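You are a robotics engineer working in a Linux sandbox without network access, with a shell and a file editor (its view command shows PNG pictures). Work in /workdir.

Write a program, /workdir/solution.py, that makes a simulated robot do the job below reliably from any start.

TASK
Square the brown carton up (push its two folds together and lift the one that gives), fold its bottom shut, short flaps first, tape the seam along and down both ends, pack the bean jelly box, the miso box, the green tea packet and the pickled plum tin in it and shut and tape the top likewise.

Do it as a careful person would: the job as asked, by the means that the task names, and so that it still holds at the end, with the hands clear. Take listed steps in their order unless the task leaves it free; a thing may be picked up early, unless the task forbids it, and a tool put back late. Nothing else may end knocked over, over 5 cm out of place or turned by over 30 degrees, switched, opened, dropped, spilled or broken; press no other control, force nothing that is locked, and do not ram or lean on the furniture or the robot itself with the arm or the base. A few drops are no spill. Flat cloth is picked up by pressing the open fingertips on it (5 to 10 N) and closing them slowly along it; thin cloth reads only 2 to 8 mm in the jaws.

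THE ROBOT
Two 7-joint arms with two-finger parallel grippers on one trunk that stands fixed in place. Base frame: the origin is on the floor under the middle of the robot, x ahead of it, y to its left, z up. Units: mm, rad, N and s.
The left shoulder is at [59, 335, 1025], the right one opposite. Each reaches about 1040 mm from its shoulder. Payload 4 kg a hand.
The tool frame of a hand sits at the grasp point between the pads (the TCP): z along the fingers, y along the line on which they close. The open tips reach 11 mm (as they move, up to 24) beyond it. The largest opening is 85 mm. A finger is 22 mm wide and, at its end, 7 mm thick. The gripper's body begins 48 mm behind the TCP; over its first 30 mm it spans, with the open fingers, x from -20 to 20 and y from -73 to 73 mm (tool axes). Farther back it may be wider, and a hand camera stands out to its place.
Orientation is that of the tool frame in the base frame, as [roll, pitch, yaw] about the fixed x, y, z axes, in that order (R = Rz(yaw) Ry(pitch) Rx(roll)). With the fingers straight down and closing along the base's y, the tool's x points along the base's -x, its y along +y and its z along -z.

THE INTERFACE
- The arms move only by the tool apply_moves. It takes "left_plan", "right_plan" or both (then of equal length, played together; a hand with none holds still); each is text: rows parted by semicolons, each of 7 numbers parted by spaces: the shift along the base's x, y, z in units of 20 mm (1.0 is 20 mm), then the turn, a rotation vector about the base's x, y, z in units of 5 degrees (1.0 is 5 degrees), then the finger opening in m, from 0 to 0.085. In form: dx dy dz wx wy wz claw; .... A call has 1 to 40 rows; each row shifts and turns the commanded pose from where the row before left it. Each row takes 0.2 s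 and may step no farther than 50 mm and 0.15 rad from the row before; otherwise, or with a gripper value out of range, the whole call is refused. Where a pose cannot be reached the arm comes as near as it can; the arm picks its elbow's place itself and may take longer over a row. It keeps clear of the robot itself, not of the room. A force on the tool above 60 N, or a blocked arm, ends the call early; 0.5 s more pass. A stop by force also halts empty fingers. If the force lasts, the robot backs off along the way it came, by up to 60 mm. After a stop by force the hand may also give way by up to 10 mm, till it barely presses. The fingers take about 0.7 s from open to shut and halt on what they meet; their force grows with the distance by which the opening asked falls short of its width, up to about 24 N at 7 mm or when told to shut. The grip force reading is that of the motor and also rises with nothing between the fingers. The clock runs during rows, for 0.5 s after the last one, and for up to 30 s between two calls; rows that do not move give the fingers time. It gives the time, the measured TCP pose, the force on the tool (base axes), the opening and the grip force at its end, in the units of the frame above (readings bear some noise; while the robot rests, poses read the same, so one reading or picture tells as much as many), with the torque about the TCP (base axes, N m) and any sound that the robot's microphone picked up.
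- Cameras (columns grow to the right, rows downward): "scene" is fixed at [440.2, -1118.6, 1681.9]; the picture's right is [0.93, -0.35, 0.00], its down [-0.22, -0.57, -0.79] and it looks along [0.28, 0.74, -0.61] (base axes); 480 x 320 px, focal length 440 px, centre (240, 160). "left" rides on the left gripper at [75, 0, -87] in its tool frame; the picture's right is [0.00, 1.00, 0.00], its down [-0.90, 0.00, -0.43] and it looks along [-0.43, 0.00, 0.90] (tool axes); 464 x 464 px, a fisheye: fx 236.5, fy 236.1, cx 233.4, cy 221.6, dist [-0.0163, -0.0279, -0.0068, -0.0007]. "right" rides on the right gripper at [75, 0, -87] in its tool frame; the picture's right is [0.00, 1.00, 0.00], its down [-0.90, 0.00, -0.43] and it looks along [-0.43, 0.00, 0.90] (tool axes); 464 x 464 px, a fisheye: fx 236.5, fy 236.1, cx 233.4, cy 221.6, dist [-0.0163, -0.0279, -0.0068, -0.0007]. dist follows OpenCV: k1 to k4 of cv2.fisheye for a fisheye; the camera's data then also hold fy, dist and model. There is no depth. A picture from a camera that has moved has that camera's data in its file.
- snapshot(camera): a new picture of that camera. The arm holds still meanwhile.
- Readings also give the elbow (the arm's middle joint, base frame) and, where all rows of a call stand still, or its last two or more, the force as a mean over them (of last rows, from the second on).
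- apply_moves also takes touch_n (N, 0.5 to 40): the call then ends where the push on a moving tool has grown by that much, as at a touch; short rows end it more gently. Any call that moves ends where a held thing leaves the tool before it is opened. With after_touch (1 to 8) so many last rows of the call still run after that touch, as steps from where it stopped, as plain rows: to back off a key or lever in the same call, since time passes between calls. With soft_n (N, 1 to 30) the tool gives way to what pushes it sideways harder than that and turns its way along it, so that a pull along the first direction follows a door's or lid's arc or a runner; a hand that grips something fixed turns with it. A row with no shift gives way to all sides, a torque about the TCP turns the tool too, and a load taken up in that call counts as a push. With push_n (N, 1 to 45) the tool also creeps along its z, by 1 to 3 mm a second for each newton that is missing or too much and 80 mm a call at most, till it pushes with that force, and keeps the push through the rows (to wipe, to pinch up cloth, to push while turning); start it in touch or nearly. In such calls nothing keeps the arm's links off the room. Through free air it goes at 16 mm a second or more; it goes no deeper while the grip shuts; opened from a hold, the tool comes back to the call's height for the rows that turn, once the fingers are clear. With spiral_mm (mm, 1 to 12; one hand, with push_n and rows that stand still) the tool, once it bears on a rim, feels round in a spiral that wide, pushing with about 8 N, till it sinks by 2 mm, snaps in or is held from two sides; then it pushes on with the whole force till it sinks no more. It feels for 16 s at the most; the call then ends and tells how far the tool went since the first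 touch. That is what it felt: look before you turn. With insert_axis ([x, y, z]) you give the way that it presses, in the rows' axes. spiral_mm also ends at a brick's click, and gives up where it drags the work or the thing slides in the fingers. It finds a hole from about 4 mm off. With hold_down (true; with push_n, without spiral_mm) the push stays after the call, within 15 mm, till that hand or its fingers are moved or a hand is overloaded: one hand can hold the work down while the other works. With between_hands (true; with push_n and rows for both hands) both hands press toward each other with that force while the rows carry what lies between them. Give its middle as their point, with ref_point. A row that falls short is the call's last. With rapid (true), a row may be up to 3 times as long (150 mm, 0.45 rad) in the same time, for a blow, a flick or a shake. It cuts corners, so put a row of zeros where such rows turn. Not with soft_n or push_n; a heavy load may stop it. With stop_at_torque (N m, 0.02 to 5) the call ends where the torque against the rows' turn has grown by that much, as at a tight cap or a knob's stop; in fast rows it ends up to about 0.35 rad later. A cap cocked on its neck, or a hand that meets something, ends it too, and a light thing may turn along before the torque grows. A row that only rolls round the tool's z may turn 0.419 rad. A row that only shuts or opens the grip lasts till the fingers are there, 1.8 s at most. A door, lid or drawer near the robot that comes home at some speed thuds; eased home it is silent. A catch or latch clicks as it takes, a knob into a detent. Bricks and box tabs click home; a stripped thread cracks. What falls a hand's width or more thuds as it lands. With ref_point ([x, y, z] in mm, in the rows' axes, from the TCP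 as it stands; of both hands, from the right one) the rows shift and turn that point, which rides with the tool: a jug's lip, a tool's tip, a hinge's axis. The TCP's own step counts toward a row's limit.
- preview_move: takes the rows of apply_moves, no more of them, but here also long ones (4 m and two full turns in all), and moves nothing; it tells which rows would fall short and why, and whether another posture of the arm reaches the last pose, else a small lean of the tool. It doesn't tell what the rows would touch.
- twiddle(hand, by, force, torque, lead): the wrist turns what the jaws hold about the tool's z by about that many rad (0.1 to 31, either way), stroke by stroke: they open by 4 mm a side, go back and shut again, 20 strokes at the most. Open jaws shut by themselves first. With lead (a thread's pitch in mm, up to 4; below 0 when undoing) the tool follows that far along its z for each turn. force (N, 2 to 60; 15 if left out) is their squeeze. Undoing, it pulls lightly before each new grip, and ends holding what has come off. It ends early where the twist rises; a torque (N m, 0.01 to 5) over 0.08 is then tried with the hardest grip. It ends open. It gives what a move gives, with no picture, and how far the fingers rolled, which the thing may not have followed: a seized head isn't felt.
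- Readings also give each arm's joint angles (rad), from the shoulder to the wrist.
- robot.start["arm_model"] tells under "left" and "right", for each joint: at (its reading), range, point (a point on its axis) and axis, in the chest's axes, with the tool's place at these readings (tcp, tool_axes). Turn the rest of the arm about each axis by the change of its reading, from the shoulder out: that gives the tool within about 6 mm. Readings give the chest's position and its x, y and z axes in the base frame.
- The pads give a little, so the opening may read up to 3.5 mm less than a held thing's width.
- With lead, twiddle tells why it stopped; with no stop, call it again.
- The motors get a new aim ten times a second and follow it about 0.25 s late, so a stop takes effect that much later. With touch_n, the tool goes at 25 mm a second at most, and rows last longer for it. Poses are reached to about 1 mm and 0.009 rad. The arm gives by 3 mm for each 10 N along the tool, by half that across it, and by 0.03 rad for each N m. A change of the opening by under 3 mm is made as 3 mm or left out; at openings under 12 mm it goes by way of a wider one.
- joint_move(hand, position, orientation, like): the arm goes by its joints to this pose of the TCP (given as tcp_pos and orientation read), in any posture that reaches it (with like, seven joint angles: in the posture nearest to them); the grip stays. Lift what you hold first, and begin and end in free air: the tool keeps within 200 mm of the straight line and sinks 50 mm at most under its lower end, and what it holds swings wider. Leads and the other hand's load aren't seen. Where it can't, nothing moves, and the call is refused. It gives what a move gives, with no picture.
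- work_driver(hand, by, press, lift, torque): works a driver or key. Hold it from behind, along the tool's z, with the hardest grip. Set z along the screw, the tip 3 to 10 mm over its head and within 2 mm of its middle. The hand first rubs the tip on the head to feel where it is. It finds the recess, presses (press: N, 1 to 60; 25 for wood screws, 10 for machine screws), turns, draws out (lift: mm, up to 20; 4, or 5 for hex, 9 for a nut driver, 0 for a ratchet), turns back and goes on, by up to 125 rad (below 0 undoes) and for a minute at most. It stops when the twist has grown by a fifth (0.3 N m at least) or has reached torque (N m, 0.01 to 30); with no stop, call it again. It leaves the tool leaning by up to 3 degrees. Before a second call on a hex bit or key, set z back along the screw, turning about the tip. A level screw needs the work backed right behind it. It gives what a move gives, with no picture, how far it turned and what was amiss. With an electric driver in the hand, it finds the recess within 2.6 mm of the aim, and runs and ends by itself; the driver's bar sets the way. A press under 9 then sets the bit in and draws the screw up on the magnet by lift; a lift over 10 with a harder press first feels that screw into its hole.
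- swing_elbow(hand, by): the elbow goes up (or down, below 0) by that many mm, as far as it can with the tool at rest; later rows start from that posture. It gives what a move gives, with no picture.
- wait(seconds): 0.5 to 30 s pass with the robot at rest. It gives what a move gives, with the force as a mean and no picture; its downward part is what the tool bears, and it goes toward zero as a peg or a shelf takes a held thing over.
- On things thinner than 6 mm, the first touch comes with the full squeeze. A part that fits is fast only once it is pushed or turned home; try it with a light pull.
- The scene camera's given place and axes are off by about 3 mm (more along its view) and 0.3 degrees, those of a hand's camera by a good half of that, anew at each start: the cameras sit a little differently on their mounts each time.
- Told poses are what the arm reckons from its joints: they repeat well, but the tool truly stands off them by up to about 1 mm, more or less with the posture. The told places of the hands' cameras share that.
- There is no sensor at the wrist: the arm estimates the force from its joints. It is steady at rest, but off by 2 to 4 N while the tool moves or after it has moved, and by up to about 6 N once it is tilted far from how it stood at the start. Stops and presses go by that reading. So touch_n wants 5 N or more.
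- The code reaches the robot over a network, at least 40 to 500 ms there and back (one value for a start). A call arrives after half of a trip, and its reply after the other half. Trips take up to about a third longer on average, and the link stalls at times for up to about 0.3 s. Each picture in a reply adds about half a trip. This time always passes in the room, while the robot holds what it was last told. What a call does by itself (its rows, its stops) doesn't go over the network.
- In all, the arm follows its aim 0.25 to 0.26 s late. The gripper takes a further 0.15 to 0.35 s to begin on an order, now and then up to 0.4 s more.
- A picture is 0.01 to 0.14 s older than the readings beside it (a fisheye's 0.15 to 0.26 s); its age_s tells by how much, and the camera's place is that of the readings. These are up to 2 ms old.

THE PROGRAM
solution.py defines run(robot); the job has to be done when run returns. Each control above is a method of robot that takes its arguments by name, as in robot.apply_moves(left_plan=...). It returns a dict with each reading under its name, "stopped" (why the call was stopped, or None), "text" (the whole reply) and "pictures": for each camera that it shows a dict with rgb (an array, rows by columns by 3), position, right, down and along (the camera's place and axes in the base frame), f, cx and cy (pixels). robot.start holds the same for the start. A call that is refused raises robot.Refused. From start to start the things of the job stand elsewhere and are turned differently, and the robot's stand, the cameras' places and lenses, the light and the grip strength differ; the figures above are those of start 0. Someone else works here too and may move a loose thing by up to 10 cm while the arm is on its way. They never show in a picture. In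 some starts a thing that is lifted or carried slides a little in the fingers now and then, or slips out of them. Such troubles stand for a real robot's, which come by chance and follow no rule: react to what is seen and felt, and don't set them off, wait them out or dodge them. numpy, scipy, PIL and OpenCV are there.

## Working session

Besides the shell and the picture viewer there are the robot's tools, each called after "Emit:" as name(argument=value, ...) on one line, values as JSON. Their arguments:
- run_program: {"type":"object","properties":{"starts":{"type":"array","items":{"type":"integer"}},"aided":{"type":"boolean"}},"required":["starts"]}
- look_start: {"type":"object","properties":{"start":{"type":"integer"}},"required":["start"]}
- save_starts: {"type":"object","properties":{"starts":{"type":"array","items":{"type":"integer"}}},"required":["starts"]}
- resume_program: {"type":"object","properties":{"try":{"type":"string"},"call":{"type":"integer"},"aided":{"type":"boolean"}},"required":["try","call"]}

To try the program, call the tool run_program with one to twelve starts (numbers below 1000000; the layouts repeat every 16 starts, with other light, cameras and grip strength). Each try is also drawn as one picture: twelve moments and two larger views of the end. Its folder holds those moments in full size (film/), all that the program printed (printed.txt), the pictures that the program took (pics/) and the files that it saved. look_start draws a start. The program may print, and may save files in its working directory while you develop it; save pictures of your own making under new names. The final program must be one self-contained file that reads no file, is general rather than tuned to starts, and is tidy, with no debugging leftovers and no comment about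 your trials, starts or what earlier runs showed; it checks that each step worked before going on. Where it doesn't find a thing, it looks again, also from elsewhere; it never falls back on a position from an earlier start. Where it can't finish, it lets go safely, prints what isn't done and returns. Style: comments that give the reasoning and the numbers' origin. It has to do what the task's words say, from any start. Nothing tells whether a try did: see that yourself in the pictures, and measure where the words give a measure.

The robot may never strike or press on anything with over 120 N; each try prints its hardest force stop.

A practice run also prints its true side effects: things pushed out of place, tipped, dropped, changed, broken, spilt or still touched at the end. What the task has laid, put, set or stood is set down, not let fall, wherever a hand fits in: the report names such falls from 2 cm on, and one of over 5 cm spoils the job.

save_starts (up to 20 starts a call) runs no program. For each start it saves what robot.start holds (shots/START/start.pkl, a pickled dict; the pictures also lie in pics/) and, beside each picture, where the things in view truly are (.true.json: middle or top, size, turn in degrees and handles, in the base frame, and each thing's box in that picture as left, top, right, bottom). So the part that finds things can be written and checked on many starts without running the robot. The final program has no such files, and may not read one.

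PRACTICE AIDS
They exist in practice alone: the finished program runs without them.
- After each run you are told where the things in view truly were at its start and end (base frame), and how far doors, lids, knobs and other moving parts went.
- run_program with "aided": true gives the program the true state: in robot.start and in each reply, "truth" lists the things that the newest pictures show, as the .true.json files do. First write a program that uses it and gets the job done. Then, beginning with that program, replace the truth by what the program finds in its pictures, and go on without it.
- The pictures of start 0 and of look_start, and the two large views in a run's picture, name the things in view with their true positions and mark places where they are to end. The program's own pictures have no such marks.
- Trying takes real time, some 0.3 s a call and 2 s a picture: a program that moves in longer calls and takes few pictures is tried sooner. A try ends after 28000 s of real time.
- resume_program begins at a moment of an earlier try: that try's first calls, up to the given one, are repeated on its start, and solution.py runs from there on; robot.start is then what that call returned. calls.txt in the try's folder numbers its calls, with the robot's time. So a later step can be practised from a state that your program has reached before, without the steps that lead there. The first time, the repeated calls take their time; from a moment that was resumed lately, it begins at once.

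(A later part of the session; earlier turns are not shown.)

Emit:
run_program(starts=[1008,1009,1010,1011,1013,1015,1016,1018,1019,1020,1021,1022], aided=false)

```text
start 1008: the program ran to its end; ended at 1208 s after 473 calls; force stops 0; side effects: none; picture: runs/081_start1008/film.png
truly, at the start (base frame, mm): bean jelly box middle [735.0, 153.0, 758.0], turned -95.0 degrees; brown carton inside top [680.0, -75.0, 818.0], turned -108.0 degrees; miso box middle [661.0, 199.0, 764.0], turned -95.0 degrees; green tea packet middle [580.0, 206.0, 762.0], turned -95.0 degrees; pickled plum tin middle [609.0, 107.0, 765.0], turned -95.0 degrees; brown carton back bottom flap middle [592.0, -204.0, 751.0], turned to 0.0 degrees (shut 90.0, open 0.0); brown carton right bottom flap middle [585.0, -238.0, 744.0], turned to -0.0 degrees (shut 90.0, open 0.0); brown carton back wall middle [677.0, -231.0, 751.0], turned to 178.0 degrees (shut 90.0, open 0.0); brown carton front bottom flap middle [638.0, -61.0, 742.0], turned to 0.0 degrees (shut 90.0, open 0.0); green tray middle [654.0, 160.0, 747.0], turned -95.0 degrees; brown carton left bottom flap middle [652.0, -29.0, 748.0], turned to 0.0 degrees (shut 90.0, open 0.0); brown carton left wall middle [733.0, -55.0, 748.0], turned to 2.0 degrees (shut 90.0, open 0.0); brown carton back top flap middle [761.0, -258.0, 751.0], turned to 0.0 degrees (shut 90.0, open 0.0); brown carton front top flap middle [807.0, -116.0, 742.0], turned to 0.0 degrees (shut 90.0, open 0.0); brown carton left top flap middle [814.0, -81.0, 748.0], turned to 0.0 degrees (shut 90.0, open 0.0); red tape gun middle [709.0, -487.0, 769.0], turned 15.0 degrees
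truly, at the end (base frame, mm): brown carton middle [559.0, -182.0, 792.0], turned 137.0 degrees; red tape gun middle [711.0, -483.0, 769.0], turned 15.0 degrees; brown carton right top flap middle [556.0, -75.0, 839.0], turned to 90.0 degrees (shut 90.0, open 0.0); brown carton right wall middle [528.0, -49.0, 792.0], turned to 89.7 degrees (shut 90.0, open 0.0); brown carton back top flap middle [637.0, -96.0, 843.0], turned to 90.3 degrees (shut 90.0, open 0.0); brown carton front top flap middle [585.0, -154.0, 843.0], turned to 90.2 degrees (shut 90.0, open 0.0); brown carton back wall middle [663.0, -68.0, 792.0], turned to 90.3 degrees (shut 90.0, open 0.0); green tray middle [654.0, 160.0, 747.0], turned -95.0 degrees; yellow t-shirt middle [885.0, -708.0, 772.0], its own corners (two of the hem, then the upper outer ends) [[879.0, -629.0, 741.0], [888.0, -702.0, 741.0], [786.0, -757.0, 741.0], [961.0, -654.0, 741.0]], the middle of its top edge [861.0, -792.0, 745.0], 20% lying open; brown carton left top flap middle [665.0, -175.0, 839.0], turned to 90.0 degrees (shut 90.0, open 0.0); brown carton left wall middle [693.0, -201.0, 792.0], turned to 89.7 degrees (shut 90.0, open 0.0)
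truly, parts that move: brown carton back bottom flap turns from 90 (shut) to 0 (open) degrees: 0 at the start, 0 to 90.4 on the way, 90 at the end; brown carton right bottom flap turns from 90 (shut) to 0 (open) degrees: -0 at the start, -0 to 116.9 on the way, 89.7 at the end; brown carton back wall turns from 90 (shut) to 0 (open) degrees: 178 at the start, 45 to 178 on the way, 90.3 at the end; brown carton front bottom flap turns from 90 (shut) to 0 (open) degrees: 0 at the start, -0.8 to 90.4 on the way, 90 at the end; brown carton left bottom flap turns from 90 (shut) to 0 (open) degrees: 0 at the start, 0 to 114.5 on the way, 89.7 at the end; brown carton left wall turns from 90 (shut) to 0 (open) degrees: 2 at the start, 2 to 135 on the way, 89.7 at the end; brown carton back top flap turns from 90 (shut) to 0 (open) degrees: 0 at the start, -1.2 to 90.6 on the way, 90.3 at the end; brown carton front top flap turns from 90 (shut) to 0 (open) degrees: 0 at the start, -0.2 to 90.3 on the way, 90.2 at the end
As I went to tape the bottom: no way to tape the seam.
The carton is packed, and taped shut at both ends.

start 1009: the program ran to its end; ended at 1229 s after 450 calls; force stops 0; side effects: none; picture: runs/081_start1009/film.png
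truly, at the start (base frame, mm): brown carton middle [666.0, -105.0, 742.0], turned -104.0 degrees; bean jelly box middle [635.0, 127.0, 758.0], turned 168.0 degrees; brown carton inside top [623.0, -94.0, 818.0], turned -104.0 degrees; miso box middle [691.0, 195.0, 764.0], turned 168.0 degrees; green tea packet middle [708.0, 275.0, 762.0], turned 168.0 degrees; pickled plum tin middle [606.0, 258.0, 765.0], turned 168.0 degrees; brown carton back bottom flap middle [545.0, -230.0, 751.0], turned to 0.0 degrees (shut 90.0, open 0.0); brown carton front bottom flap middle [580.0, -84.0, 742.0], turned to 0.0 degrees (shut 90.0, open 0.0); brown carton left bottom flap middle [592.0, -51.0, 748.0], turned to 0.0 degrees (shut 90.0, open 0.0); brown carton back wall middle [631.0, -251.0, 751.0], turned to 178.0 degrees (shut 90.0, open 0.0); green tray middle [653.0, 207.0, 747.0], turned 168.0 degrees; brown carton left wall middle [675.0, -71.0, 748.0], turned to 2.0 degrees (shut 90.0, open 0.0); brown carton back top flap middle [718.0, -271.0, 751.0], turned to 0.0 degrees (shut 90.0, open 0.0)
truly, at the end (base frame, mm): brown carton middle [563.0, -146.0, 792.0], turned 138.0 degrees; red tape gun middle [684.0, -482.0, 769.0], turned 12.0 degrees; brown carton right top flap middle [558.0, -37.0, 839.0], turned to 90.0 degrees (shut 90.0, open 0.0); brown carton right wall middle [529.0, -13.0, 792.0], turned to 87.8 degrees (shut 90.0, open 0.0); brown carton back top flap middle [636.0, -56.0, 843.0], turned to 90.3 degrees (shut 90.0, open 0.0); yellow t-shirt middle [885.0, -708.0, 772.0], its own corners (two of the hem, then the upper outer ends) [[879.0, -629.0, 741.0], [888.0, -702.0, 741.0], [786.0, -757.0, 741.0], [961.0, -654.0, 741.0]], the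 middle of its top edge [861.0, -792.0, 745.0], 20% lying open; brown carton front top flap middle [589.0, -118.0, 843.0], turned to 90.3 degrees (shut 90.0, open 0.0); brown carton back wall middle [661.0, -28.0, 792.0], turned to 92.2 degrees (shut 90.0, open 0.0); brown carton left wall middle [696.0, -161.0, 792.0], turned to 87.8 degrees (shut 90.0, open 0.0); brown carton left top flap middle [667.0, -137.0, 839.0], turned to 90.0 degrees (shut 90.0, open 0.0); green tray middle [653.0, 207.0, 747.0], turned 168.0 degrees
truly, parts that move: brown carton back bottom flap turns from 90 (shut) to 0 (open) degrees: 0 at the start, -0.1 to 90.5 on the way, 90 at the end; brown carton front bottom flap turns from 90 (shut) to 0 (open) degrees: 0 at the start, -0.2 to 90.3 on the way, 90 at the end; brown carton left bottom flap turns from 90 (shut) to 0 (open) degrees: 0 at the start, 0 to 115.7 on the way, 89.7 at the end; brown carton back wall turns from 90 (shut) to 0 (open) degrees: 178 at the start, 45 to 178 on the way, 92.2 at the end; brown carton left wall turns from 90 (shut) to 0 (open) degrees: 2 at the start, 2 to 135 on the way, 87.8 at the end; brown carton back top flap turns from 90 (shut) to 0 (open) degrees: 0 at the start, -0.8 to 90.4 on the way, 90.3 at the end; brown carton left top flap turns from 90 (shut) to 0 (open) degrees: 0 at the start, -1.1 to 98.6 on the way, 90 at the end; brown carton right wall turns from 90 (shut) to 0 (open) degrees: 2 at the start, 2 to 135 on the way, 87.8 at the end
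As I went to pack the bean jelly box: it slipped out of the fingers.
The carton is packed, and taped shut at both ends.

start 1010: the program ran to its end; ended at 557 s after 171 calls; force stops 0; side effects: none; picture: runs/081_start1010/film.png
truly, at the start (base frame, mm): bean jelly box middle [627.0, 266.0, 758.0], turned 3.0 degrees; brown carton inside top [614.0, -125.0, 818.0], turned -104.0 degrees; miso box middle [591.0, 186.0, 764.0], turned 3.0 degrees; green tea packet middle [595.0, 104.0, 762.0], turned 3.0 degrees; pickled plum tin middle [689.0, 147.0, 765.0], turned 3.0 degrees; brown carton back bottom flap middle [535.0, -260.0, 751.0], turned to 0.0 degrees (shut 90.0, open 0.0); brown carton right bottom flap middle [531.0, -295.0, 744.0], turned to -0.0 degrees (shut 90.0, open 0.0); brown carton back wall middle [622.0, -281.0, 751.0], turned to 178.0 degrees (shut 90.0, open 0.0); brown carton front bottom flap middle [571.0, -114.0, 742.0], turned to 0.0 degrees (shut 90.0, open 0.0); green tray middle [631.0, 184.0, 747.0], turned 3.0 degrees; brown carton left bottom flap middle [583.0, -81.0, 748.0], turned to 0.0 degrees (shut 90.0, open 0.0); brown carton right wall middle [613.0, -315.0, 744.0], turned to 2.0 degrees (shut 90.0, open 0.0); brown carton left wall middle [666.0, -101.0, 748.0], turned to 2.0 degrees (shut 90.0, open 0.0); brown carton back top flap middle [708.0, -302.0, 751.0], turned to 0.0 degrees (shut 90.0, open 0.0); brown carton right top flap middle [696.0, -335.0, 744.0], turned to -0.0 degrees (shut 90.0, open 0.0); brown carton front top flap middle [744.0, -157.0, 742.0], turned to 0.0 degrees (shut 90.0, open 0.0)
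truly, at the end (base frame, mm): brown carton middle [530.0, -163.0, 866.0], turned -47.0 degrees; bean jelly box middle [627.0, 266.0, 758.0], turned 3.0 degrees; pickled plum tin middle [689.0, 147.0, 765.0], turned 3.0 degrees; brown carton left bottom flap middle [536.0, -57.0, 915.0], turned to 87.3 degrees (shut 90.0, open 0.0); brown carton right bottom flap middle [637.0, -164.0, 915.0], turned to 87.3 degrees (shut 90.0, open 0.0); brown carton back bottom flap middle [620.0, -79.0, 940.0], turned to 52.5 degrees (shut 90.0, open 0.0); brown carton front bottom flap middle [552.0, -142.0, 940.0], turned to 52.6 degrees (shut 90.0, open 0.0); brown carton right wall middle [663.0, -192.0, 866.0], turned to 89.8 degrees (shut 90.0, open 0.0); brown carton left wall middle [510.0, -29.0, 866.0], turned to 89.8 degrees (shut 90.0, open 0.0); brown carton back wall middle [642.0, -58.0, 866.0], turned to 90.2 degrees (shut 90.0, open 0.0); brown carton right top flap middle [663.0, -192.0, 782.0], turned to 0.0 degrees (shut 90.0, open 0.0); brown carton left top flap middle [510.0, -29.0, 782.0], turned to -0.0 degrees (shut 90.0, open 0.0); brown carton front top flap middle [531.0, -163.0, 778.0], turned to 1.2 degrees (shut 90.0, open 0.0); green tray middle [631.0, 184.0, 747.0], turned 3.0 degrees; red tape gun middle [955.0, -70.0, 769.0], turned 138.0 degrees
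truly, parts that move: brown carton back bottom flap turns from 90 (shut) to 0 (open) degrees: 0 at the start, -1 to 90.3 on the way, 52.5 at the end; brown carton right bottom flap turns from 90 (shut) to 0 (open) degrees: -0 at the start, -0.6 to 113.6 on the way, 87.3 at the end; brown carton back wall turns from 90 (shut) to 0 (open) degrees: 178 at the start, 45 to 178 on the way, 90.2 at the end; brown carton front bottom flap turns from 90 (shut) to 0 (open) degrees: 0 at the start, -0.6 to 90.3 on the way, 52.6 at the end; brown carton left bottom flap turns from 90 (shut) to 0 (open) degrees: 0 at the start, -0.2 to 115.2 on the way, 87.3 at the end; brown carton right wall turns from 90 (shut) to 0 (open) degrees: 2 at the start, 2 to 135 on the way, 89.8 at the end; brown carton left wall turns from 90 (shut) to 0 (open) degrees: 2 at the start, 2 to 135 on the way, 89.8 at the end; brown carton back top flap turns from 90 (shut) to 0 (open) degrees: 0 at the start, -1.2 to 2.2 on the way, 1.4 at the end
As I went to tape the bottom: no way to tape the seam.
As I went to tape the bottom: no way to tape the seam.
As I went to tape the bottom: it slipped out of the fingers.
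As I went to tape the bottom: no way to fetch the tape gun.
Not done: tape the bottom; put the tape gun back; turn the carton over; put it in place; pack the bean jelly box; pack the miso box; pack the green tea packet; pack the pickled plum tin; fold the top's short flaps and a long one; fold its last flap; tape the top; put the tape gun back; slide the tape gun home.

start 1011: the program ran to its end; ended at 1215 s after 450 calls; force stops 0; side effects: none; picture: runs/081_start1011/film.png
truly, at the start (base frame, mm): brown carton middle [414.0, -622.0, 742.0], turned -150.0 degrees; bean jelly box middle [642.0, -309.0, 758.0], turned -26.0 degrees; brown carton inside top [391.0, -584.0, 818.0], turned -150.0 degrees; miso box middle [572.0, -361.0, 764.0], turned -26.0 degrees; green tea packet middle [535.0, -435.0, 762.0], turned -26.0 degrees; pickled plum tin middle [638.0, -443.0, 765.0], turned -26.0 degrees; brown carton left bottom flap middle [401.0, -531.0, 748.0], turned to 0.0 degrees (shut 90.0, open 0.0); brown carton left wall middle [444.0, -604.0, 748.0], turned to 2.0 degrees (shut 90.0, open 0.0); brown carton front bottom flap middle [369.0, -545.0, 742.0], turned to 0.0 degrees (shut 90.0, open 0.0); brown carton left top flap middle [487.0, -678.0, 748.0], turned to 0.0 degrees (shut 90.0, open 0.0); brown carton front top flap middle [459.0, -699.0, 742.0], turned to 0.0 degrees (shut 90.0, open 0.0); green tray middle [606.0, -383.0, 747.0], turned -26.0 degrees; brown carton back bottom flap middle [240.0, -621.0, 751.0], turned to 0.0 degrees (shut 90.0, open 0.0); brown carton back wall middle [284.0, -698.0, 751.0], turned to 178.0 degrees (shut 90.0, open 0.0); brown carton back top flap middle [329.0, -775.0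, 751.0], turned to 0.0 degrees (shut 90.0, open 0.0); brown carton right bottom flap middle [211.0, -642.0, 744.0], turned to -0.0 degrees (shut 90.0, open 0.0)
truly, at the end (base frame, mm): brown carton middle [402.0, -496.0, 792.0], turned -14.0 degrees; red tape gun middle [139.0, -924.0, 769.0], turned -55.0 degrees; brown carton front top flap middle [393.0, -533.0, 843.0], turned to 90.2 degrees (shut 90.0, open 0.0); brown carton left top flap middle [312.0, -553.0, 839.0], turned to 89.9 degrees (shut 90.0, open 0.0); yellow t-shirt middle [126.0, -1198.0, 772.0], its own corners (two of the hem, then the upper outer ends) [[177.0, -1137.0, 741.0], [132.0, -1195.0, 741.0], [21.0, -1162.0, 741.0], [218.0, -1212.0, 741.0]], the middle of its top edge [49.0, -1240.0, 745.0], 20% lying open; brown carton left wall middle [275.0, -544.0, 792.0], turned to 90.3 degrees (shut 90.0, open 0.0); brown carton right top flap middle [455.0, -588.0, 839.0], turned to 89.9 degrees (shut 90.0, open 0.0); brown carton back top flap middle [374.0, -608.0, 843.0], turned to 90.0 degrees (shut 90.0, open 0.0); brown carton back wall middle [365.0, -645.0, 792.0], turned to 89.7 degrees (shut 90.0, open 0.0); green tray middle [606.0, -383.0, 747.0], turned -26.0 degrees; brown carton back bottom flap middle [374.0, -608.0, 742.0], turned to 90.0 degrees (shut 90.0, open 0.0)
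truly, parts that move: brown carton left bottom flap turns from 90 (shut) to 0 (open) degrees: 0 at the start, -0.1 to 116.9 on the way, 89.7 at the end; brown carton left wall turns from 90 (shut) to 0 (open) degrees: 2 at the start, 2 to 135.1 on the way, 90.3 at the end; brown carton front bottom flap turns from 90 (shut) to 0 (open) degrees: 0 at the start, 0 to 90.7 on the way, 90 at the end; brown carton left top flap turns from 90 (shut) to 0 (open) degrees: 0 at the start, 0 to 102.4 on the way, 89.9 at the end; brown carton front top flap turns from 90 (shut) to 0 (open) degrees: 0 at the start, -1 to 90.5 on the way, 90.2 at the end; brown carton back bottom flap turns from 90 (shut) to 0 (open) degrees: 0 at the start, 0 to 90.3 on the way, 90 at the end; brown carton back wall turns from 90 (shut) to 0 (open) degrees: 178 at the start, 45 to 178 on the way, 89.7 at the end; brown carton back top flap turns from 90 (shut) to 0 (open) degrees: 0 at the start, -0.2 to 90.3 on the way, 90 at the end
The carton is packed, and taped shut at both ends.

start 1013: the program ran to its end; ended at 1055 s after 435 calls; force stops 0; side effects: none; picture: runs/081_start1013/film.png
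truly, at the start (base frame, mm): bean jelly box middle [723.0, 153.0, 758.0], turned -90.0 degrees; brown carton inside top [642.0, -86.0, 818.0], turned -82.0 degrees; miso box middle [646.0, 194.0, 764.0], turned -90.0 degrees; green tea packet middle [564.0, 195.0, 762.0], turned -90.0 degrees; pickled plum tin middle [601.0, 98.0, 765.0], turned -90.0 degrees; brown carton back bottom flap middle [619.0, -241.0, 751.0], turned to 0.0 degrees (shut 90.0, open 0.0); brown carton front bottom flap middle [598.0, -92.0, 742.0], turned to 0.0 degrees (shut 90.0, open 0.0); brown carton left bottom flap middle [597.0, -57.0, 748.0], turned to 0.0 degrees (shut 90.0, open 0.0); brown carton back wall middle [707.0, -229.0, 751.0], turned to 178.0 degrees (shut 90.0, open 0.0); green tray middle [641.0, 154.0, 747.0], turned -90.0 degrees; brown carton left wall middle [681.0, -46.0, 748.0], turned to 2.0 degrees (shut 90.0, open 0.0); brown carton back top flap middle [795.0, -217.0, 751.0], turned to 0.0 degrees (shut 90.0, open 0.0); brown carton front top flap middle [774.0, -68.0, 742.0], turned to 0.0 degrees (shut 90.0, open 0.0); brown carton left top flap middle [766.0, -34.0, 748.0], turned to 0.0 degrees (shut 90.0, open 0.0); red tape gun middle [723.0, -473.0, 769.0], turned -13.0 degrees
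truly, at the end (base frame, mm): brown carton middle [565.0, -190.0, 792.0], turned 134.0 degrees; red tape gun middle [717.0, -476.0, 769.0], turned -14.0 degrees; brown carton right top flap middle [568.0, -81.0, 839.0], turned to 90.0 degrees (shut 90.0, open 0.0); brown carton left wall middle [696.0, -215.0, 792.0], turned to 88.3 degrees (shut 90.0, open 0.0); brown carton right wall middle [541.0, -54.0, 792.0], turned to 88.3 degrees (shut 90.0, open 0.0); brown carton left top flap middle [669.0, -189.0, 839.0], turned to 90.0 degrees (shut 90.0, open 0.0); green tray middle [641.0, 154.0, 747.0], turned -90.0 degrees; brown carton front top flap middle [592.0, -163.0, 843.0], turned to 90.2 degrees (shut 90.0, open 0.0); brown carton back top flap middle [645.0, -107.0, 843.0], turned to 90.3 degrees (shut 90.0, open 0.0); yellow t-shirt middle [886.0, -708.0, 772.0], its own corners (two of the hem, then the upper outer ends) [[879.0, -629.0, 741.0], [888.0, -701.0, 741.0], [786.0, -757.0, 741.0], [961.0, -653.0, 741.0]], the middle of its top edge [861.0, -792.0, 745.0], 20% lying open; brown carton back wall middle [673.0, -80.0, 792.0], turned to 91.7 degrees (shut 90.0, open 0.0)
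truly, parts that move: brown carton back bottom flap turns from 90 (shut) to 0 (open) degrees: 0 at the start, 0 to 90.5 on the way, 90 at the end; brown carton front bottom flap turns from 90 (shut) to 0 (open) degrees: 0 at the start, -0.2 to 90.3 on the way, 90 at the end; brown carton left bottom flap turns from 90 (shut) to 0 (open) degrees: 0 at the start, 0 to 116.6 on the way, 89.7 at the end; brown carton back wall turns from 90 (shut) to 0 (open) degrees: 178 at the start, 45 to 178 on the way, 91.7 at the end; brown carton left wall turns from 90 (shut) to 0 (open) degrees: 2 at the start, 2 to 135 on the way, 88.3 at the end; brown carton back top flap turns from 90 (shut) to 0 (open) degrees: 0 at the start, -1.2 to 90.5 on the way, 90.3 at the end; brown carton front top flap turns from 90 (shut) to 0 (open) degrees: 0 at the start, -0.4 to 90.3 on the way, 90.2 at the end; brown carton left top flap turns from 90 (shut) to 0 (open) degrees: 0 at the start, -1.1 to 98.5 on the way, 90 at the end
The carton is packed, and taped shut at both ends.

start 1015: the program ran to its end; ended at 1185 s after 453 calls; force stops 0; side effects: none; picture: runs/081_start1015/film.png
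truly, at the start (base frame, mm): brown carton middle [680.0, -105.0, 742.0], turned -90.0 degrees; bean jelly box middle [564.0, 171.0, 758.0], turned 100.0 degrees; brown carton inside top [635.0, -105.0, 818.0], turned -90.0 degrees; miso box middle [648.0, 145.0, 764.0], turned 100.0 degrees; green tea packet middle [729.0, 158.0, 762.0], turned 100.0 degrees; pickled plum tin middle [675.0, 247.0, 765.0], turned 100.0 degrees; green tray middle [645.0, 185.0, 747.0], turned 100.0 degrees; brown carton left bottom flap middle [595.0, -70.0, 748.0], turned to 0.0 degrees (shut 90.0, open 0.0); brown carton front bottom flap middle [591.0, -105.0, 742.0], turned to 0.0 degrees (shut 90.0, open 0.0); brown carton back bottom flap middle [591.0, -255.0, 751.0], turned to 0.0 degrees (shut 90.0, open 0.0); brown carton right bottom flap middle [595.0, -290.0, 744.0], turned to -0.0 degrees (shut 90.0, open 0.0); brown carton left wall middle [680.0, -70.0, 748.0], turned to 2.0 degrees (shut 90.0, open 0.0); brown carton back wall middle [680.0, -255.0, 751.0], turned to 178.0 degrees (shut 90.0, open 0.0); brown carton right wall middle [680.0, -291.0, 744.0], turned to 2.0 degrees (shut 90.0, open 0.0)
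truly, at the end (base frame, mm): brown carton middle [564.0, -165.0, 792.0], turned 137.0 degrees; red tape gun middle [717.0, -487.0, 769.0], turned 0.0 degrees; brown carton right top flap middle [562.0, -59.0, 839.0], turned to 90.0 degrees (shut 90.0, open 0.0); brown carton right wall middle [534.0, -33.0, 792.0], turned to 90.3 degrees (shut 90.0, open 0.0); brown carton back top flap middle [643.0, -81.0, 843.0], turned to 90.3 degrees (shut 90.0, open 0.0); brown carton front top flap middle [590.0, -137.0, 843.0], turned to 90.2 degrees (shut 90.0, open 0.0); brown carton back wall middle [669.0, -53.0, 792.0], turned to 89.7 degrees (shut 90.0, open 0.0); brown carton left top flap middle [671.0, -159.0, 839.0], turned to 90.0 degrees (shut 90.0, open 0.0); yellow t-shirt middle [885.0, -708.0, 772.0], its own corners (two of the hem, then the upper outer ends) [[879.0, -629.0, 741.0], [888.0, -702.0, 741.0], [786.0, -757.0, 741.0], [961.0, -654.0, 741.0]], the middle of its top edge [861.0, -792.0, 745.0], 20% lying open; green tray middle [645.0, 185.0, 747.0], turned 100.0 degrees; brown carton left wall middle [699.0, -185.0, 792.0], turned to 90.3 degrees (shut 90.0, open 0.0)
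truly, parts that move: brown carton left bottom flap turns from 90 (shut) to 0 (open) degrees: 0 at the start, 0 to 116.4 on the way, 89.7 at the end; brown carton front bottom flap turns from 90 (shut) to 0 (open) degrees: 0 at the start, -0.3 to 90.3 on the way, 90 at the end; brown carton back bottom flap turns from 90 (shut) to 0 (open) degrees: 0 at the start, 0 to 90.7 on the way, 90 at the end; brown carton right bottom flap turns from 90 (shut) to 0 (open) degrees: -0 at the start, -0.2 to 116 on the way, 89.7 at the end; brown carton left wall turns from 90 (shut) to 0 (open) degrees: 2 at the start, 2 to 135 on the way, 90.3 at the end; brown carton back wall turns from 90 (shut) to 0 (open) degrees: 178 at the start, 45 to 178 on the way, 89.7 at the end; brown carton right wall turns from 90 (shut) to 0 (open) degrees: 2 at the start, 2 to 135 on the way, 90.3 at the end; brown carton left top flap turns from 90 (shut) to 0 (open) degrees: 0 at the start, -1 to 99.1 on the way, 90 at the end
The carton is packed, and taped shut at both ends.

start 1016: the program ran to its end; ended at 1102 s after 449 calls; force stops 0; side effects: none; picture: runs/081_start1016/film.png
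truly, at the start (base frame, mm): brown carton middle [414.0, -580.0, 742.0], turned -159.0 degrees; bean jelly box middle [666.0, -284.0, 758.0], turned -57.0 degrees; brown carton inside top [398.0, -538.0, 818.0], turned -159.0 degrees; miso box middle [579.0, -293.0, 764.0], turned -57.0 degrees; green tea packet middle [510.0, -338.0, 762.0], turned -57.0 degrees; pickled plum tin middle [594.0, -398.0, 765.0], turned -57.0 degrees; brown carton left wall middle [447.0, -567.0, 748.0], turned to 2.0 degrees (shut 90.0, open 0.0); brown carton left bottom flap middle [416.0, -488.0, 748.0], turned to 0.0 degrees (shut 90.0, open 0.0); green tray middle [598.0, -329.0, 747.0], turned -57.0 degrees; brown carton front bottom flap middle [382.0, -497.0, 742.0], turned to 0.0 degrees (shut 90.0, open 0.0); brown carton left top flap middle [478.0, -646.0, 748.0], turned to 0.0 degrees (shut 90.0, open 0.0); brown carton front top flap middle [447.0, -663.0, 742.0], turned to 0.0 degrees (shut 90.0, open 0.0); brown carton back wall middle [275.0, -635.0, 751.0], turned to 178.0 degrees (shut 90.0, open 0.0); brown carton back bottom flap middle [242.0, -552.0, 751.0], turned to 0.0 degrees (shut 90.0, open 0.0); brown carton back top flap middle [307.0, -717.0, 751.0], turned to 0.0 degrees (shut 90.0, open 0.0); brown carton right wall middle [242.0, -648.0, 744.0], turned to 2.0 degrees (shut 90.0, open 0.0)
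truly, at the end (base frame, mm): brown carton middle [369.0, -437.0, 792.0], turned -9.0 degrees; red tape gun middle [158.0, -833.0, 769.0], turned -52.0 degrees; brown carton front top flap middle [363.0, -475.0, 843.0], turned to 90.3 degrees (shut 90.0, open 0.0); brown carton left top flap middle [287.0, -501.0, 839.0], turned to 90.0 degrees (shut 90.0, open 0.0); brown carton back top flap middle [356.0, -552.0, 843.0], turned to 90.1 degrees (shut 90.0, open 0.0); brown carton left wall middle [249.0, -496.0, 792.0], turned to 88.0 degrees (shut 90.0, open 0.0); brown carton back wall middle [350.0, -590.0, 792.0], turned to 92.0 degrees (shut 90.0, open 0.0); brown carton back bottom flap middle [356.0, -552.0, 742.0], turned to 90.0 degrees (shut 90.0, open 0.0); yellow t-shirt middle [90.0, -1162.0, 772.0], its own corners (two of the hem, then the upper outer ends) [[142.0, -1102.0, 741.0], [97.0, -1159.0, 741.0], [-14.0, -1126.0, 741.0], [182.0, -1177.0, 741.0]], the middle of its top edge [14.0, -1204.0, 745.0], 20% lying open; green tray middle [598.0, -329.0, 747.0], turned -57.0 degrees
truly, parts that move: brown carton left wall turns from 90 (shut) to 0 (open) degrees: 2 at the start, 2 to 135.1 on the way, 88 at the end; brown carton left bottom flap turns from 90 (shut) to 0 (open) degrees: 0 at the start, -0.5 to 115.9 on the way, 89.7 at the end; brown carton front bottom flap turns from 90 (shut) to 0 (open) degrees: 0 at the start, 0 to 90.5 on the way, 90 at the end; brown carton left top flap turns from 90 (shut) to 0 (open) degrees: 0 at the start, 0 to 103.3 on the way, 90 at the end; brown carton front top flap turns from 90 (shut) to 0 (open) degrees: 0 at the start, -3.8 to 90.5 on the way, 90.3 at the end; brown carton back wall turns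 from 90 (shut) to 0 (open) degrees: 178 at the start, 45 to 178 on the way, 92 at the end; brown carton back bottom flap turns from 90 (shut) to 0 (open) degrees: 0 at the start, 0 to 90.4 on the way, 90 at the end; brown carton back top flap turns from 90 (shut) to 0 (open) degrees: 0 at the start, 0 to 90.4 on the way, 90.1 at the end
The carton is packed, and taped shut at both ends.

start 1018: the program ran to its end; ended at 643 s after 200 calls; force stops 0; side effects: tape gun on the floor; picture: runs/081_start1018/film.png
truly, at the start (base frame, mm): brown carton middle [540.0, 355.0, 742.0], turned -28.0 degrees; bean jelly box middle [436.0, 598.0, 758.0], turned -46.0 degrees; brown carton inside top [520.0, 316.0, 818.0], turned -28.0 degrees; miso box middle [352.0, 573.0, 764.0], turned -46.0 degrees; green tea packet middle [293.0, 516.0, 762.0], turned -46.0 degrees; pickled plum tin middle [388.0, 473.0, 765.0], turned -46.0 degrees; green tray middle [377.0, 541.0, 747.0], turned -46.0 degrees; tea towel middle [504.0, 763.0, 757.0], its own corners [[440.0, 880.0, 741.0], [486.0, 795.0, 741.0], [492.0, 620.0, 741.0], [616.0, 796.0, 741.0]], 30% lying open; brown carton left top flap middle [549.0, 447.0, 748.0], turned to 0.0 degrees (shut 90.0, open 0.0); brown carton left bottom flap middle [470.0, 297.0, 748.0], turned to 0.0 degrees (shut 90.0, open 0.0); brown carton front bottom flap middle [499.0, 277.0, 742.0], turned to 0.0 degrees (shut 90.0, open 0.0); brown carton front top flap middle [582.0, 434.0, 742.0], turned to 0.0 degrees (shut 90.0, open 0.0); brown carton left wall middle [509.0, 372.0, 748.0], turned to 2.0 degrees (shut 90.0, open 0.0); brown carton back bottom flap middle [631.0, 207.0, 751.0], turned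 to 0.0 degrees (shut 90.0, open 0.0); brown carton right bottom flap middle [664.0, 194.0, 744.0], turned to -0.0 degrees (shut 90.0, open 0.0); brown carton back wall middle [673.0, 285.0, 751.0], turned to 178.0 degrees (shut 90.0, open 0.0)
truly, at the end (base frame, mm): brown carton middle [557.0, 169.0, 866.0], turned -32.0 degrees; bean jelly box middle [436.0, 598.0, 758.0], turned -46.0 degrees; brown carton inside top [597.0, 234.0, 911.0], turned -32.0 degrees; miso box middle [352.0, 573.0, 764.0], turned -46.0 degrees; green tea packet middle [293.0, 516.0, 762.0], turned -46.0 degrees; pickled plum tin middle [388.0, 473.0, 765.0], turned -46.0 degrees; brown carton left bottom flap middle [536.0, 272.0, 915.0], turned to 87.9 degrees (shut 90.0, open 0.0); brown carton back bottom flap middle [624.0, 272.0, 940.0], turned to 52.8 degrees (shut 90.0, open 0.0); brown carton front bottom flap middle [573.0, 195.0, 940.0], turned to 52.7 degrees (shut 90.0, open 0.0); brown carton left wall middle [504.0, 293.0, 866.0], turned to 89.0 degrees (shut 90.0, open 0.0); brown carton right bottom flap middle [661.0, 195.0, 915.0], turned to 87.9 degrees (shut 90.0, open 0.0); brown carton back wall middle [640.0, 298.0, 866.0], turned to 91.0 degrees (shut 90.0, open 0.0); brown carton right wall middle [693.0, 174.0, 866.0], turned to 89.0 degrees (shut 90.0, open 0.0); brown carton left top flap middle [504.0, 293.0, 782.0], turned to -0.0 degrees (shut 90.0, open 0.0); brown carton back top flap middle [640.0, 297.0, 778.0], turned to 1.4 degrees (shut 90.0, open 0.0); brown carton front top flap middle [557.0, 169.0, 778.0], turned to 1.0 degrees (shut 90.0, open 0.0)
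truly, parts that move: brown carton left top flap turns from 90 (shut) to 0 (open) degrees: 0 at the start, 0 to 0 on the way, -0 at the end; brown carton left bottom flap turns from 90 (shut) to 0 (open) degrees: 0 at the start, 0 to 116.4 on the way, 87.9 at the end; brown carton front bottom flap turns from 90 (shut) to 0 (open) degrees: 0 at the start, -0.2 to 90.5 on the way, 52.7 at the end; brown carton front top flap turns from 90 (shut) to 0 (open) degrees: 0 at the start, -1.2 to 1.7 on the way, 1 at the end; brown carton left wall turns from 90 (shut) to 0 (open) degrees: 2 at the start, 2 to 135 on the way, 89 at the end; brown carton back bottom flap turns from 90 (shut) to 0 (open) degrees: 0 at the start, 0 to 90.3 on the way, 52.8 at the end; brown carton right bottom flap turns from 90 (shut) to 0 (open) degrees: -0 at the start, -0.1 to 117.4 on the way, 87.9 at the end; brown carton back wall turns from 90 (shut) to 0 (open) degrees: 178 at the start, 45 to 178 on the way, 91 at the end
As I went to tape the bottom: it slipped out of the fingers.
As I went to tape the bottom: I could not find the tape gun.
As I went to tape the bottom: I could not find the tape gun.
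As I went to tape the bottom: no way to fetch the tape gun.
Not done: tape the bottom; put the tape gun back; turn the carton over; put it in place; pack the bean jelly box; pack the miso box; pack the green tea packet; pack the pickled plum tin; fold the top's short flaps and a long one; fold its last flap; tape the top; put the tape gun back; slide the tape gun home.

start 1019: the program ran to its end; ended at 1126 s after 463 calls; force stops 0; side effects: none; picture: runs/081_start1019/film.png
truly, at the start (base frame, mm): brown carton middle [640.0, 409.0, 742.0], turned -53.0 degrees; bean jelly box middle [482.0, 620.0, 758.0], turned -47.0 degrees; brown carton inside top [604.0, 382.0, 818.0], turned -53.0 degrees; miso box middle [397.0, 596.0, 764.0], turned -47.0 degrees; green tea packet middle [337.0, 540.0, 762.0], turned -47.0 degrees; pickled plum tin middle [431.0, 496.0, 765.0], turned -47.0 degrees; green tray middle [422.0, 564.0, 747.0], turned -47.0 degrees; tea towel middle [539.0, 798.0, 757.0], its own corners [[476.0, 915.0, 741.0], [522.0, 830.0, 741.0], [527.0, 655.0, 741.0], [652.0, 831.0, 741.0]], 30% lying open; brown carton left wall middle [619.0, 437.0, 748.0], turned to 2.0 degrees (shut 90.0, open 0.0); brown carton left bottom flap middle [551.0, 386.0, 748.0], turned to 0.0 degrees (shut 90.0, open 0.0); brown carton left top flap middle [687.0, 488.0, 748.0], turned to 0.0 degrees (shut 90.0, open 0.0); brown carton front bottom flap middle [569.0, 355.0, 742.0], turned to 0.0 degrees (shut 90.0, open 0.0); brown carton front top flap middle [711.0, 462.0, 742.0], turned to 0.0 degrees (shut 90.0, open 0.0); brown carton back bottom flap middle [659.0, 235.0, 751.0], turned to 0.0 degrees (shut 90.0, open 0.0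); brown carton right bottom flap middle [683.0, 210.0, 744.0], turned to -0.0 degrees (shut 90.0, open 0.0)
truly, at the end (base frame, mm): brown carton middle [612.0, 199.0, 792.0], turned 159.0 degrees; red tape gun middle [902.0, 145.0, 769.0], turned 35.0 degrees; brown carton left wall middle [741.0, 231.0, 792.0], turned to 87.6 degrees (shut 90.0, open 0.0); brown carton left top flap middle [705.0, 243.0, 839.0], turned to 90.0 degrees (shut 90.0, open 0.0); brown carton front top flap middle [626.0, 234.0, 843.0], turned to 90.3 degrees (shut 90.0, open 0.0); brown carton back top flap middle [648.0, 308.0, 843.0], turned to 90.3 degrees (shut 90.0, open 0.0); brown carton right top flap middle [569.0, 299.0, 839.0], turned to 90.0 degrees (shut 90.0, open 0.0); brown carton right wall middle [533.0, 312.0, 792.0], turned to 87.6 degrees (shut 90.0, open 0.0); brown carton back wall middle [662.0, 344.0, 792.0], turned to 92.4 degrees (shut 90.0, open 0.0); green tray middle [422.0, 564.0, 747.0], turned -47.0 degrees; yellow t-shirt middle [1198.0, 126.0, 772.0], its own corners (two of the hem, then the upper outer ends) [[1137.0, 177.0, 741.0], [1195.0, 132.0, 741.0], [1162.0, 21.0, 741.0], [1212.0, 218.0, 741.0]], the middle of its top edge [1240.0, 49.0, 745.0], 20% lying open; tea towel middle [539.0, 798.0, 757.0], its own corners [[476.0, 915.0, 741.0], [522.0, 830.0, 741.0], [527.0, 655.0, 741.0], [652.0, 831.0, 741.0]], 30% lying open
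truly, parts that move: brown carton left wall turns from 90 (shut) to 0 (open) degrees: 2 at the start, 2 to 135 on the way, 87.6 at the end; brown carton left bottom flap turns from 90 (shut) to 0 (open) degrees: 0 at the start, 0 to 115.4 on the way, 89.7 at the end; brown carton left top flap turns from 90 (shut) to 0 (open) degrees: 0 at the start, -0.8 to 98.4 on the way, 90 at the end; brown carton front bottom flap turns from 90 (shut) to 0 (open) degrees: 0 at the start, -0.7 to 90.5 on the way, 90 at the end; brown carton front top flap turns from 90 (shut) to 0 (open) degrees: 0 at the start, -1.6 to 90.3 on the way, 90.3 at the end; brown carton back bottom flap turns from 90 (shut) to 0 (open) degrees: 0 at the start, -0.8 to 90.3 on the way, 90 at the end; brown carton right bottom flap turns from 90 (shut) to 0 (open) degrees: -0 at the start, -0 to 121 on the way, 89.7 at the end; brown carton right wall turns from 90 (shut) to 0 (open) degrees: 2 at the start, 2 to 135 on the way, 87.6 at the end
The carton is packed, and taped shut at both ends.

start 1020: the program ran to its end; ended at 1221 s after 467 calls; force stops 0; side effects: none; picture: runs/081_start1020/film.png
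truly, at the start (base frame, mm): brown carton middle [377.0, -642.0, 742.0], turned -161.0 degrees; bean jelly box middle [600.0, -434.0, 758.0], turned -138.0 degrees; brown carton inside top [362.0, -600.0, 818.0], turned -161.0 degrees; miso box middle [578.0, -349.0, 764.0], turned -138.0 degrees; green tea packet middle [523.0, -288.0, 762.0], turned -138.0 degrees; pickled plum tin middle [477.0, -380.0, 765.0], turned -138.0 degrees; brown carton left bottom flap middle [382.0, -550.0, 748.0], turned to 0.0 degrees (shut 90.0, open 0.0); brown carton front bottom flap middle [347.0, -558.0, 742.0], turned to 0.0 degrees (shut 90.0, open 0.0); brown carton left wall middle [410.0, -630.0, 748.0], turned to 2.0 degrees (shut 90.0, open 0.0); brown carton back bottom flap middle [206.0, -607.0, 751.0], turned to 0.0 degrees (shut 90.0, open 0.0); green tray middle [545.0, -373.0, 747.0], turned -138.0 degrees; brown carton right bottom flap middle [174.0, -622.0, 744.0], turned to -0.0 degrees (shut 90.0, open 0.0); brown carton back wall middle [235.0, -691.0, 751.0], turned to 178.0 degrees (shut 90.0, open 0.0); brown carton left top flap middle [438.0, -710.0, 748.0], turned to 0.0 degrees (shut 90.0, open 0.0); brown carton front top flap middle [406.0, -726.0, 742.0], turned to 0.0 degrees (shut 90.0, open 0.0); brown carton right wall middle [202.0, -702.0, 744.0], turned to 2.0 degrees (shut 90.0, open 0.0)
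truly, at the end (base frame, mm): brown carton middle [394.0, -503.0, 792.0], turned -21.0 degrees; red tape gun middle [112.0, -886.0, 769.0], turned -54.0 degrees; brown carton front top flap middle [381.0, -539.0, 843.0], turned to 90.3 degrees (shut 90.0, open 0.0); brown carton left top flap middle [296.0, -548.0, 839.0], turned to 90.0 degrees (shut 90.0, open 0.0); brown carton left wall middle [261.0, -533.0, 792.0], turned to 90.8 degrees (shut 90.0, open 0.0); brown carton back top flap middle [350.0, -610.0, 843.0], turned to 90.1 degrees (shut 90.0, open 0.0); yellow t-shirt middle [90.0, -1162.0, 772.0], its own corners (two of the hem, then the upper outer ends) [[142.0, -1102.0, 741.0], [97.0, -1159.0, 741.0], [-14.0, -1126.0, 741.0], [182.0, -1177.0, 741.0]], the middle of its top edge [14.0, -1204.0, 745.0], 20% lying open; green tray middle [545.0, -373.0, 747.0], turned -138.0 degrees; brown carton back wall middle [336.0, -645.0, 792.0], turned to 89.2 degrees (shut 90.0, open 0.0); brown carton right wall middle [469.0, -615.0, 792.0], turned to 90.8 degrees (shut 90.0, open 0.0)
truly, parts that move: brown carton left bottom flap turns from 90 (shut) to 0 (open) degrees: 0 at the start, -0.7 to 117.4 on the way, 89.7 at the end; brown carton front bottom flap turns from 90 (shut) to 0 (open) degrees: 0 at the start, -0.1 to 90.7 on the way, 90 at the end; brown carton left wall turns from 90 (shut) to 0 (open) degrees: 2 at the start, 2 to 135.1 on the way, 90.8 at the end; brown carton back bottom flap turns from 90 (shut) to 0 (open) degrees: 0 at the start, -0.6 to 90.3 on the way, 90 at the end; brown carton right bottom flap turns from 90 (shut) to 0 (open) degrees: -0 at the start, -0.1 to 115.2 on the way, 89.7 at the end; brown carton back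 wall turns from 90 (shut) to 0 (open) degrees: 178 at the start, 45 to 178 on the way, 89.2 at the end; brown carton left top flap turns from 90 (shut) to 0 (open) degrees: 0 at the start, 0 to 102.2 on the way, 90 at the end; brown carton front top flap turns from 90 (shut) to 0 (open) degrees: 0 at the start, -2.5 to 90.5 on the way, 90.3 at the end
As I went to put the tape gun back: it slipped out of the fingers.
The carton is packed, and taped shut at both ends.

start 1021: the program ran to its end; ended at 1381 s after 461 calls; force stops 0; side effects: none; picture: runs/081_start1021/film.png
truly, at the start (base frame, mm): brown carton middle [626.0, 336.0, 742.0], turned -45.0 degrees; bean jelly box middle [489.0, 560.0, 758.0], turned -45.0 degrees; brown carton inside top [594.0, 304.0, 818.0], turned -45.0 degrees; miso box middle [406.0, 533.0, 764.0], turned -45.0 degrees; green tea packet middle [348.0, 475.0, 762.0], turned -45.0 degrees; pickled plum tin middle [443.0, 434.0, 765.0], turned -45.0 degrees; green tray middle [431.0, 502.0, 747.0], turned -45.0 degrees; tea towel middle [539.0, 727.0, 757.0], its own corners [[476.0, 845.0, 741.0], [522.0, 759.0, 741.0], [527.0, 585.0, 741.0], [652.0, 761.0, 741.0]], 30% lying open; brown carton left wall middle [601.0, 361.0, 748.0], turned to 2.0 degrees (shut 90.0, open 0.0); brown carton left bottom flap middle [541.0, 301.0, 748.0], turned to 0.0 degrees (shut 90.0, open 0.0); brown carton left top flap middle [661.0, 421.0, 748.0], turned to 0.0 degrees (shut 90.0, open 0.0); brown carton front bottom flap middle [563.0, 273.0, 742.0], turned to 0.0 degrees (shut 90.0, open 0.0); brown carton front top flap middle [689.0, 399.0, 742.0], turned to 0.0 degrees (shut 90.0, open 0.0)
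truly, at the end (base frame, mm): brown carton middle [591.0, 147.0, 792.0], turned 153.0 degrees; red tape gun middle [924.0, 88.0, 769.0], turned 45.0 degrees; brown carton left wall middle [722.0, 167.0, 792.0], turned to 87.5 degrees (shut 90.0, open 0.0); brown carton left top flap middle [687.0, 183.0, 839.0], turned to 90.0 degrees (shut 90.0, open 0.0); brown carton right top flap middle [557.0, 252.0, 839.0], turned to 90.0 degrees (shut 90.0, open 0.0); brown carton back top flap middle [637.0, 253.0, 843.0], turned to 90.3 degrees (shut 90.0, open 0.0); brown carton front top flap middle [608.0, 181.0, 843.0], turned to 90.3 degrees (shut 90.0, open 0.0); brown carton right wall middle [522.0, 267.0, 792.0], turned to 87.5 degrees (shut 90.0, open 0.0); brown carton back wall middle [654.0, 287.0, 792.0], turned to 92.5 degrees (shut 90.0, open 0.0); yellow t-shirt middle [1198.0, 55.0, 772.0], its own corners (two of the hem, then the upper outer ends) [[1137.0, 106.0, 741.0], [1195.0, 62.0, 741.0], [1162.0, -50.0, 741.0], [1212.0, 147.0, 741.0]], the middle of its top edge [1240.0, -22.0, 745.0], 20% lying open; green tray middle [431.0, 502.0, 747.0], turned -45.0 degrees
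truly, parts that move: brown carton left wall turns from 90 (shut) to 0 (open) degrees: 2 at the start, 2 to 135 on the way, 87.5 at the end; brown carton left bottom flap turns from 90 (shut) to 0 (open) degrees: 0 at the start, 0 to 116.5 on the way, 89.7 at the end; brown carton left top flap turns from 90 (shut) to 0 (open) degrees: 0 at the start, -0.6 to 99.1 on the way, 90 at the end; brown carton front bottom flap turns from 90 (shut) to 0 (open) degrees: 0 at the start, 0 to 90.5 on the way, 90 at the end; brown carton front top flap turns from 90 (shut) to 0 (open) degrees: 0 at the start, -2.5 to 90.4 on the way, 90.3 at the end; brown carton right bottom flap turns from 90 (shut) to 0 (open) degrees: -0 at the start, -0.1 to 115.6 on the way, 89.7 at the end; brown carton back bottom flap turns from 90 (shut) to 0 (open) degrees: 0 at the start, 0 to 90.3 on the way, 90 at the end; brown carton back wall turns from 90 (shut) to 0 (open) degrees: 178 at the start, 45 to 178 on the way, 92.5 at the end
The carton is packed, and taped shut at both ends.

start 1022: the program ran to its end; ended at 1281 s after 484 calls; force stops 0; side effects: none; picture: runs/081_start1022/film.png
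truly, at the start (base frame, mm): bean jelly box middle [737.0, 140.0, 758.0], turned -94.0 degrees; brown carton inside top [639.0, -112.0, 818.0], turned -93.0 degrees; miso box middle [662.0, 185.0, 764.0], turned -94.0 degrees; green tea packet middle [580.0, 191.0, 762.0], turned -94.0 degrees; pickled plum tin middle [612.0, 92.0, 765.0], turned -94.0 degrees; brown carton back bottom flap middle [588.0, -260.0, 751.0], turned to 0.0 degrees (shut 90.0, open 0.0); green tray middle [655.0, 146.0, 747.0], turned -94.0 degrees; brown carton front bottom flap middle [595.0, -110.0, 742.0], turned to 0.0 degrees (shut 90.0, open 0.0); brown carton back wall middle [676.0, -264.0, 751.0], turned to 178.0 degrees (shut 90.0, open 0.0); brown carton left bottom flap middle [601.0, -75.0, 748.0], turned to 0.0 degrees (shut 90.0, open 0.0); brown carton left wall middle [686.0, -79.0, 748.0], turned to 2.0 degrees (shut 90.0, open 0.0); brown carton back top flap middle [765.0, -269.0, 751.0], turned to 0.0 degrees (shut 90.0, open 0.0); red tape gun middle [716.0, -436.0, 769.0], turned -3.0 degrees; brown carton front top flap middle [773.0, -119.0, 742.0], turned to 0.0 degrees (shut 90.0, open 0.0); brown carton left top flap middle [770.0, -84.0, 748.0], turned to 0.0 degrees (shut 90.0, open 0.0)
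truly, at the end (base frame, mm): brown carton middle [559.0, -188.0, 792.0], turned 133.0 degrees; red tape gun middle [708.0, -444.0, 769.0], turned -3.0 degrees; brown carton right top flap middle [564.0, -80.0, 839.0], turned to 90.0 degrees (shut 90.0, open 0.0); brown carton right wall middle [538.0, -52.0, 792.0], turned to 88.6 degrees (shut 90.0, open 0.0); brown carton back top flap middle [641.0, -107.0, 843.0], turned to 90.3 degrees (shut 90.0, open 0.0); brown carton left wall middle [690.0, -216.0, 792.0], turned to 88.6 degrees (shut 90.0, open 0.0); brown carton left top flap middle [663.0, -189.0, 839.0], turned to 90.0 degrees (shut 90.0, open 0.0); brown carton front top flap middle [587.0, -162.0, 843.0], turned to 90.1 degrees (shut 90.0, open 0.0); brown carton back wall middle [669.0, -81.0, 792.0], turned to 91.4 degrees (shut 90.0, open 0.0); green tray middle [655.0, 146.0, 747.0], turned -94.0 degrees; yellow t-shirt middle [885.0, -708.0, 772.0], its own corners (two of the hem, then the upper outer ends) [[879.0, -629.0, 741.0], [888.0, -702.0, 741.0], [786.0, -757.0, 741.0], [961.0, -654.0, 741.0]], the middle of its top edge [861.0, -792.0, 745.0], 20% lying open
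truly, parts that move: brown carton back bottom flap turns from 90 (shut) to 0 (open) degrees: 0 at the start, 0 to 90.6 on the way, 90 at the end; brown carton front bottom flap turns from 90 (shut) to 0 (open) degrees: 0 at the start, -0.1 to 90.3 on the way, 90 at the end; brown carton back wall turns from 90 (shut) to 0 (open) degrees: 178 at the start, 45 to 178 on the way, 91.4 at the end; brown carton left bottom flap turns from 90 (shut) to 0 (open) degrees: 0 at the start, 0 to 116.7 on the way, 89.7 at the end; brown carton left wall turns from 90 (shut) to 0 (open) degrees: 2 at the start, 2 to 135 on the way, 88.6 at the end; brown carton back top flap turns from 90 (shut) to 0 (open) degrees: 0 at the start, -0.1 to 90.3 on the way, 90.3 at the end; brown carton front top flap turns from 90 (shut) to 0 (open) degrees: 0 at the start, -0.3 to 90.3 on the way, 90.1 at the end; brown carton left top flap turns from 90 (shut) to 0 (open) degrees: 0 at the start, -0.8 to 101.8 on the way, 90 at the end
As I went to tape the top: a move was stopped: out of reach.
The carton is packed, and taped shut at both ends.
```

```bash
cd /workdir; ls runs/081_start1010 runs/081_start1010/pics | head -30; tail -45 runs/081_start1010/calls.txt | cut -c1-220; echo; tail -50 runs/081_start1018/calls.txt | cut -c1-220
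```

```text
runs/081_start1010:
calls.txt
film
film.png
pics
printed.txt
solution.py

runs/081_start1010/pics:
000_left.json
000_left.png
000_right.json
000_right.png
000_scene.json
000_scene.png
004_left.json
004_left.png
005_right.json
005_right.png
015_left.json
015_left.png
016_right.json
016_right.png
019_left.json
019_left.png
020_right.json
020_right.png
040_left.json
040_left.png
041_right.json
127 366.5 s apply_moves
128 366.8 s snapshot
129 367.2 s snapshot
130 371.0 s apply_moves
131 374.2 s joint_move
132 377.3 s joint_move
133 380.4 s joint_move
134 383.4 s joint_move
135 383.7 s snapshot
136 386.2 s apply_moves
137 386.4 s snapshot
138 390.8 s apply_moves
139 393.6 s apply_moves
140 397.2 s apply_moves
141 397.4 s snapshot
142 421.3 s apply_moves
143 424.2 s joint_move
144 426.8 s joint_move
145 427.0 s snapshot
146 441.3 s joint_move
147 441.6 s snapshot
148 455.7 s joint_move
149 455.9 s snapshot
150 459.4 s apply_moves
151 459.6 s snapshot
152 463.5 s apply_moves
153 465.1 s apply_moves
154 469.0 s apply_moves
155 469.3 s snapshot
156 484.2 s joint_move
157 487.6 s joint_move
158 490.9 s joint_move
159 494.1 s joint_move
160 495.7 s joint_move
161 495.9 s snapshot
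162 504.3 s snapshot
163 508.3 s joint_move
164 511.1 s joint_move
165 514.4 s joint_move
166 514.6 s snapshot
167 527.4 s joint_move
168 527.6 s snapshot
169 540.9 s joint_move
170 541.1 s snapshot
171 557.3 s apply_moves

151 396.7 s apply_moves
152 396.8 s snapshot
153 400.9 s apply_moves
154 402.7 s apply_moves
155 406.6 s apply_moves
156 406.7 s snapshot
157 411.9 s joint_move
158 412.7 s joint_move
159 415.9 s joint_move
160 419.2 s joint_move
161 422.5 s joint_move
162 425.4 s joint_move
163 425.4 s snapshot
164 434.1 s joint_move
165 434.2 s snapshot
166 443.5 s joint_move
167 443.6 s snapshot
168 453.1 s joint_move
169 453.1 s snapshot
170 465.9 s joint_move
171 466.0 s snapshot
172 476.2 s snapshot
173 488.2 s joint_move
174 488.3 s snapshot
175 499.9 s joint_move
176 499.9 s snapshot
177 511.4 s joint_move
178 511.5 s snapshot
179 522.1 s joint_move
180 522.2 s snapshot
181 533.9 s joint_move
182 534.0 s snapshot
183 547.0 s joint_move
184 549.7 s joint_move
185 549.8 s snapshot
186 559.6 s joint_move
187 559.7 s snapshot
188 567.8 s joint_move
189 567.9 s snapshot
190 579.7 s joint_move
191 579.8 s snapshot
192 591.7 s joint_move
193 591.7 s snapshot
194 603.7 s joint_move
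195 603.8 s snapshot
196 614.3 s joint_move
197 614.4 s snapshot
198 627.5 s joint_move
199 627.5 s snapshot
200 642.6 s apply_moves
```

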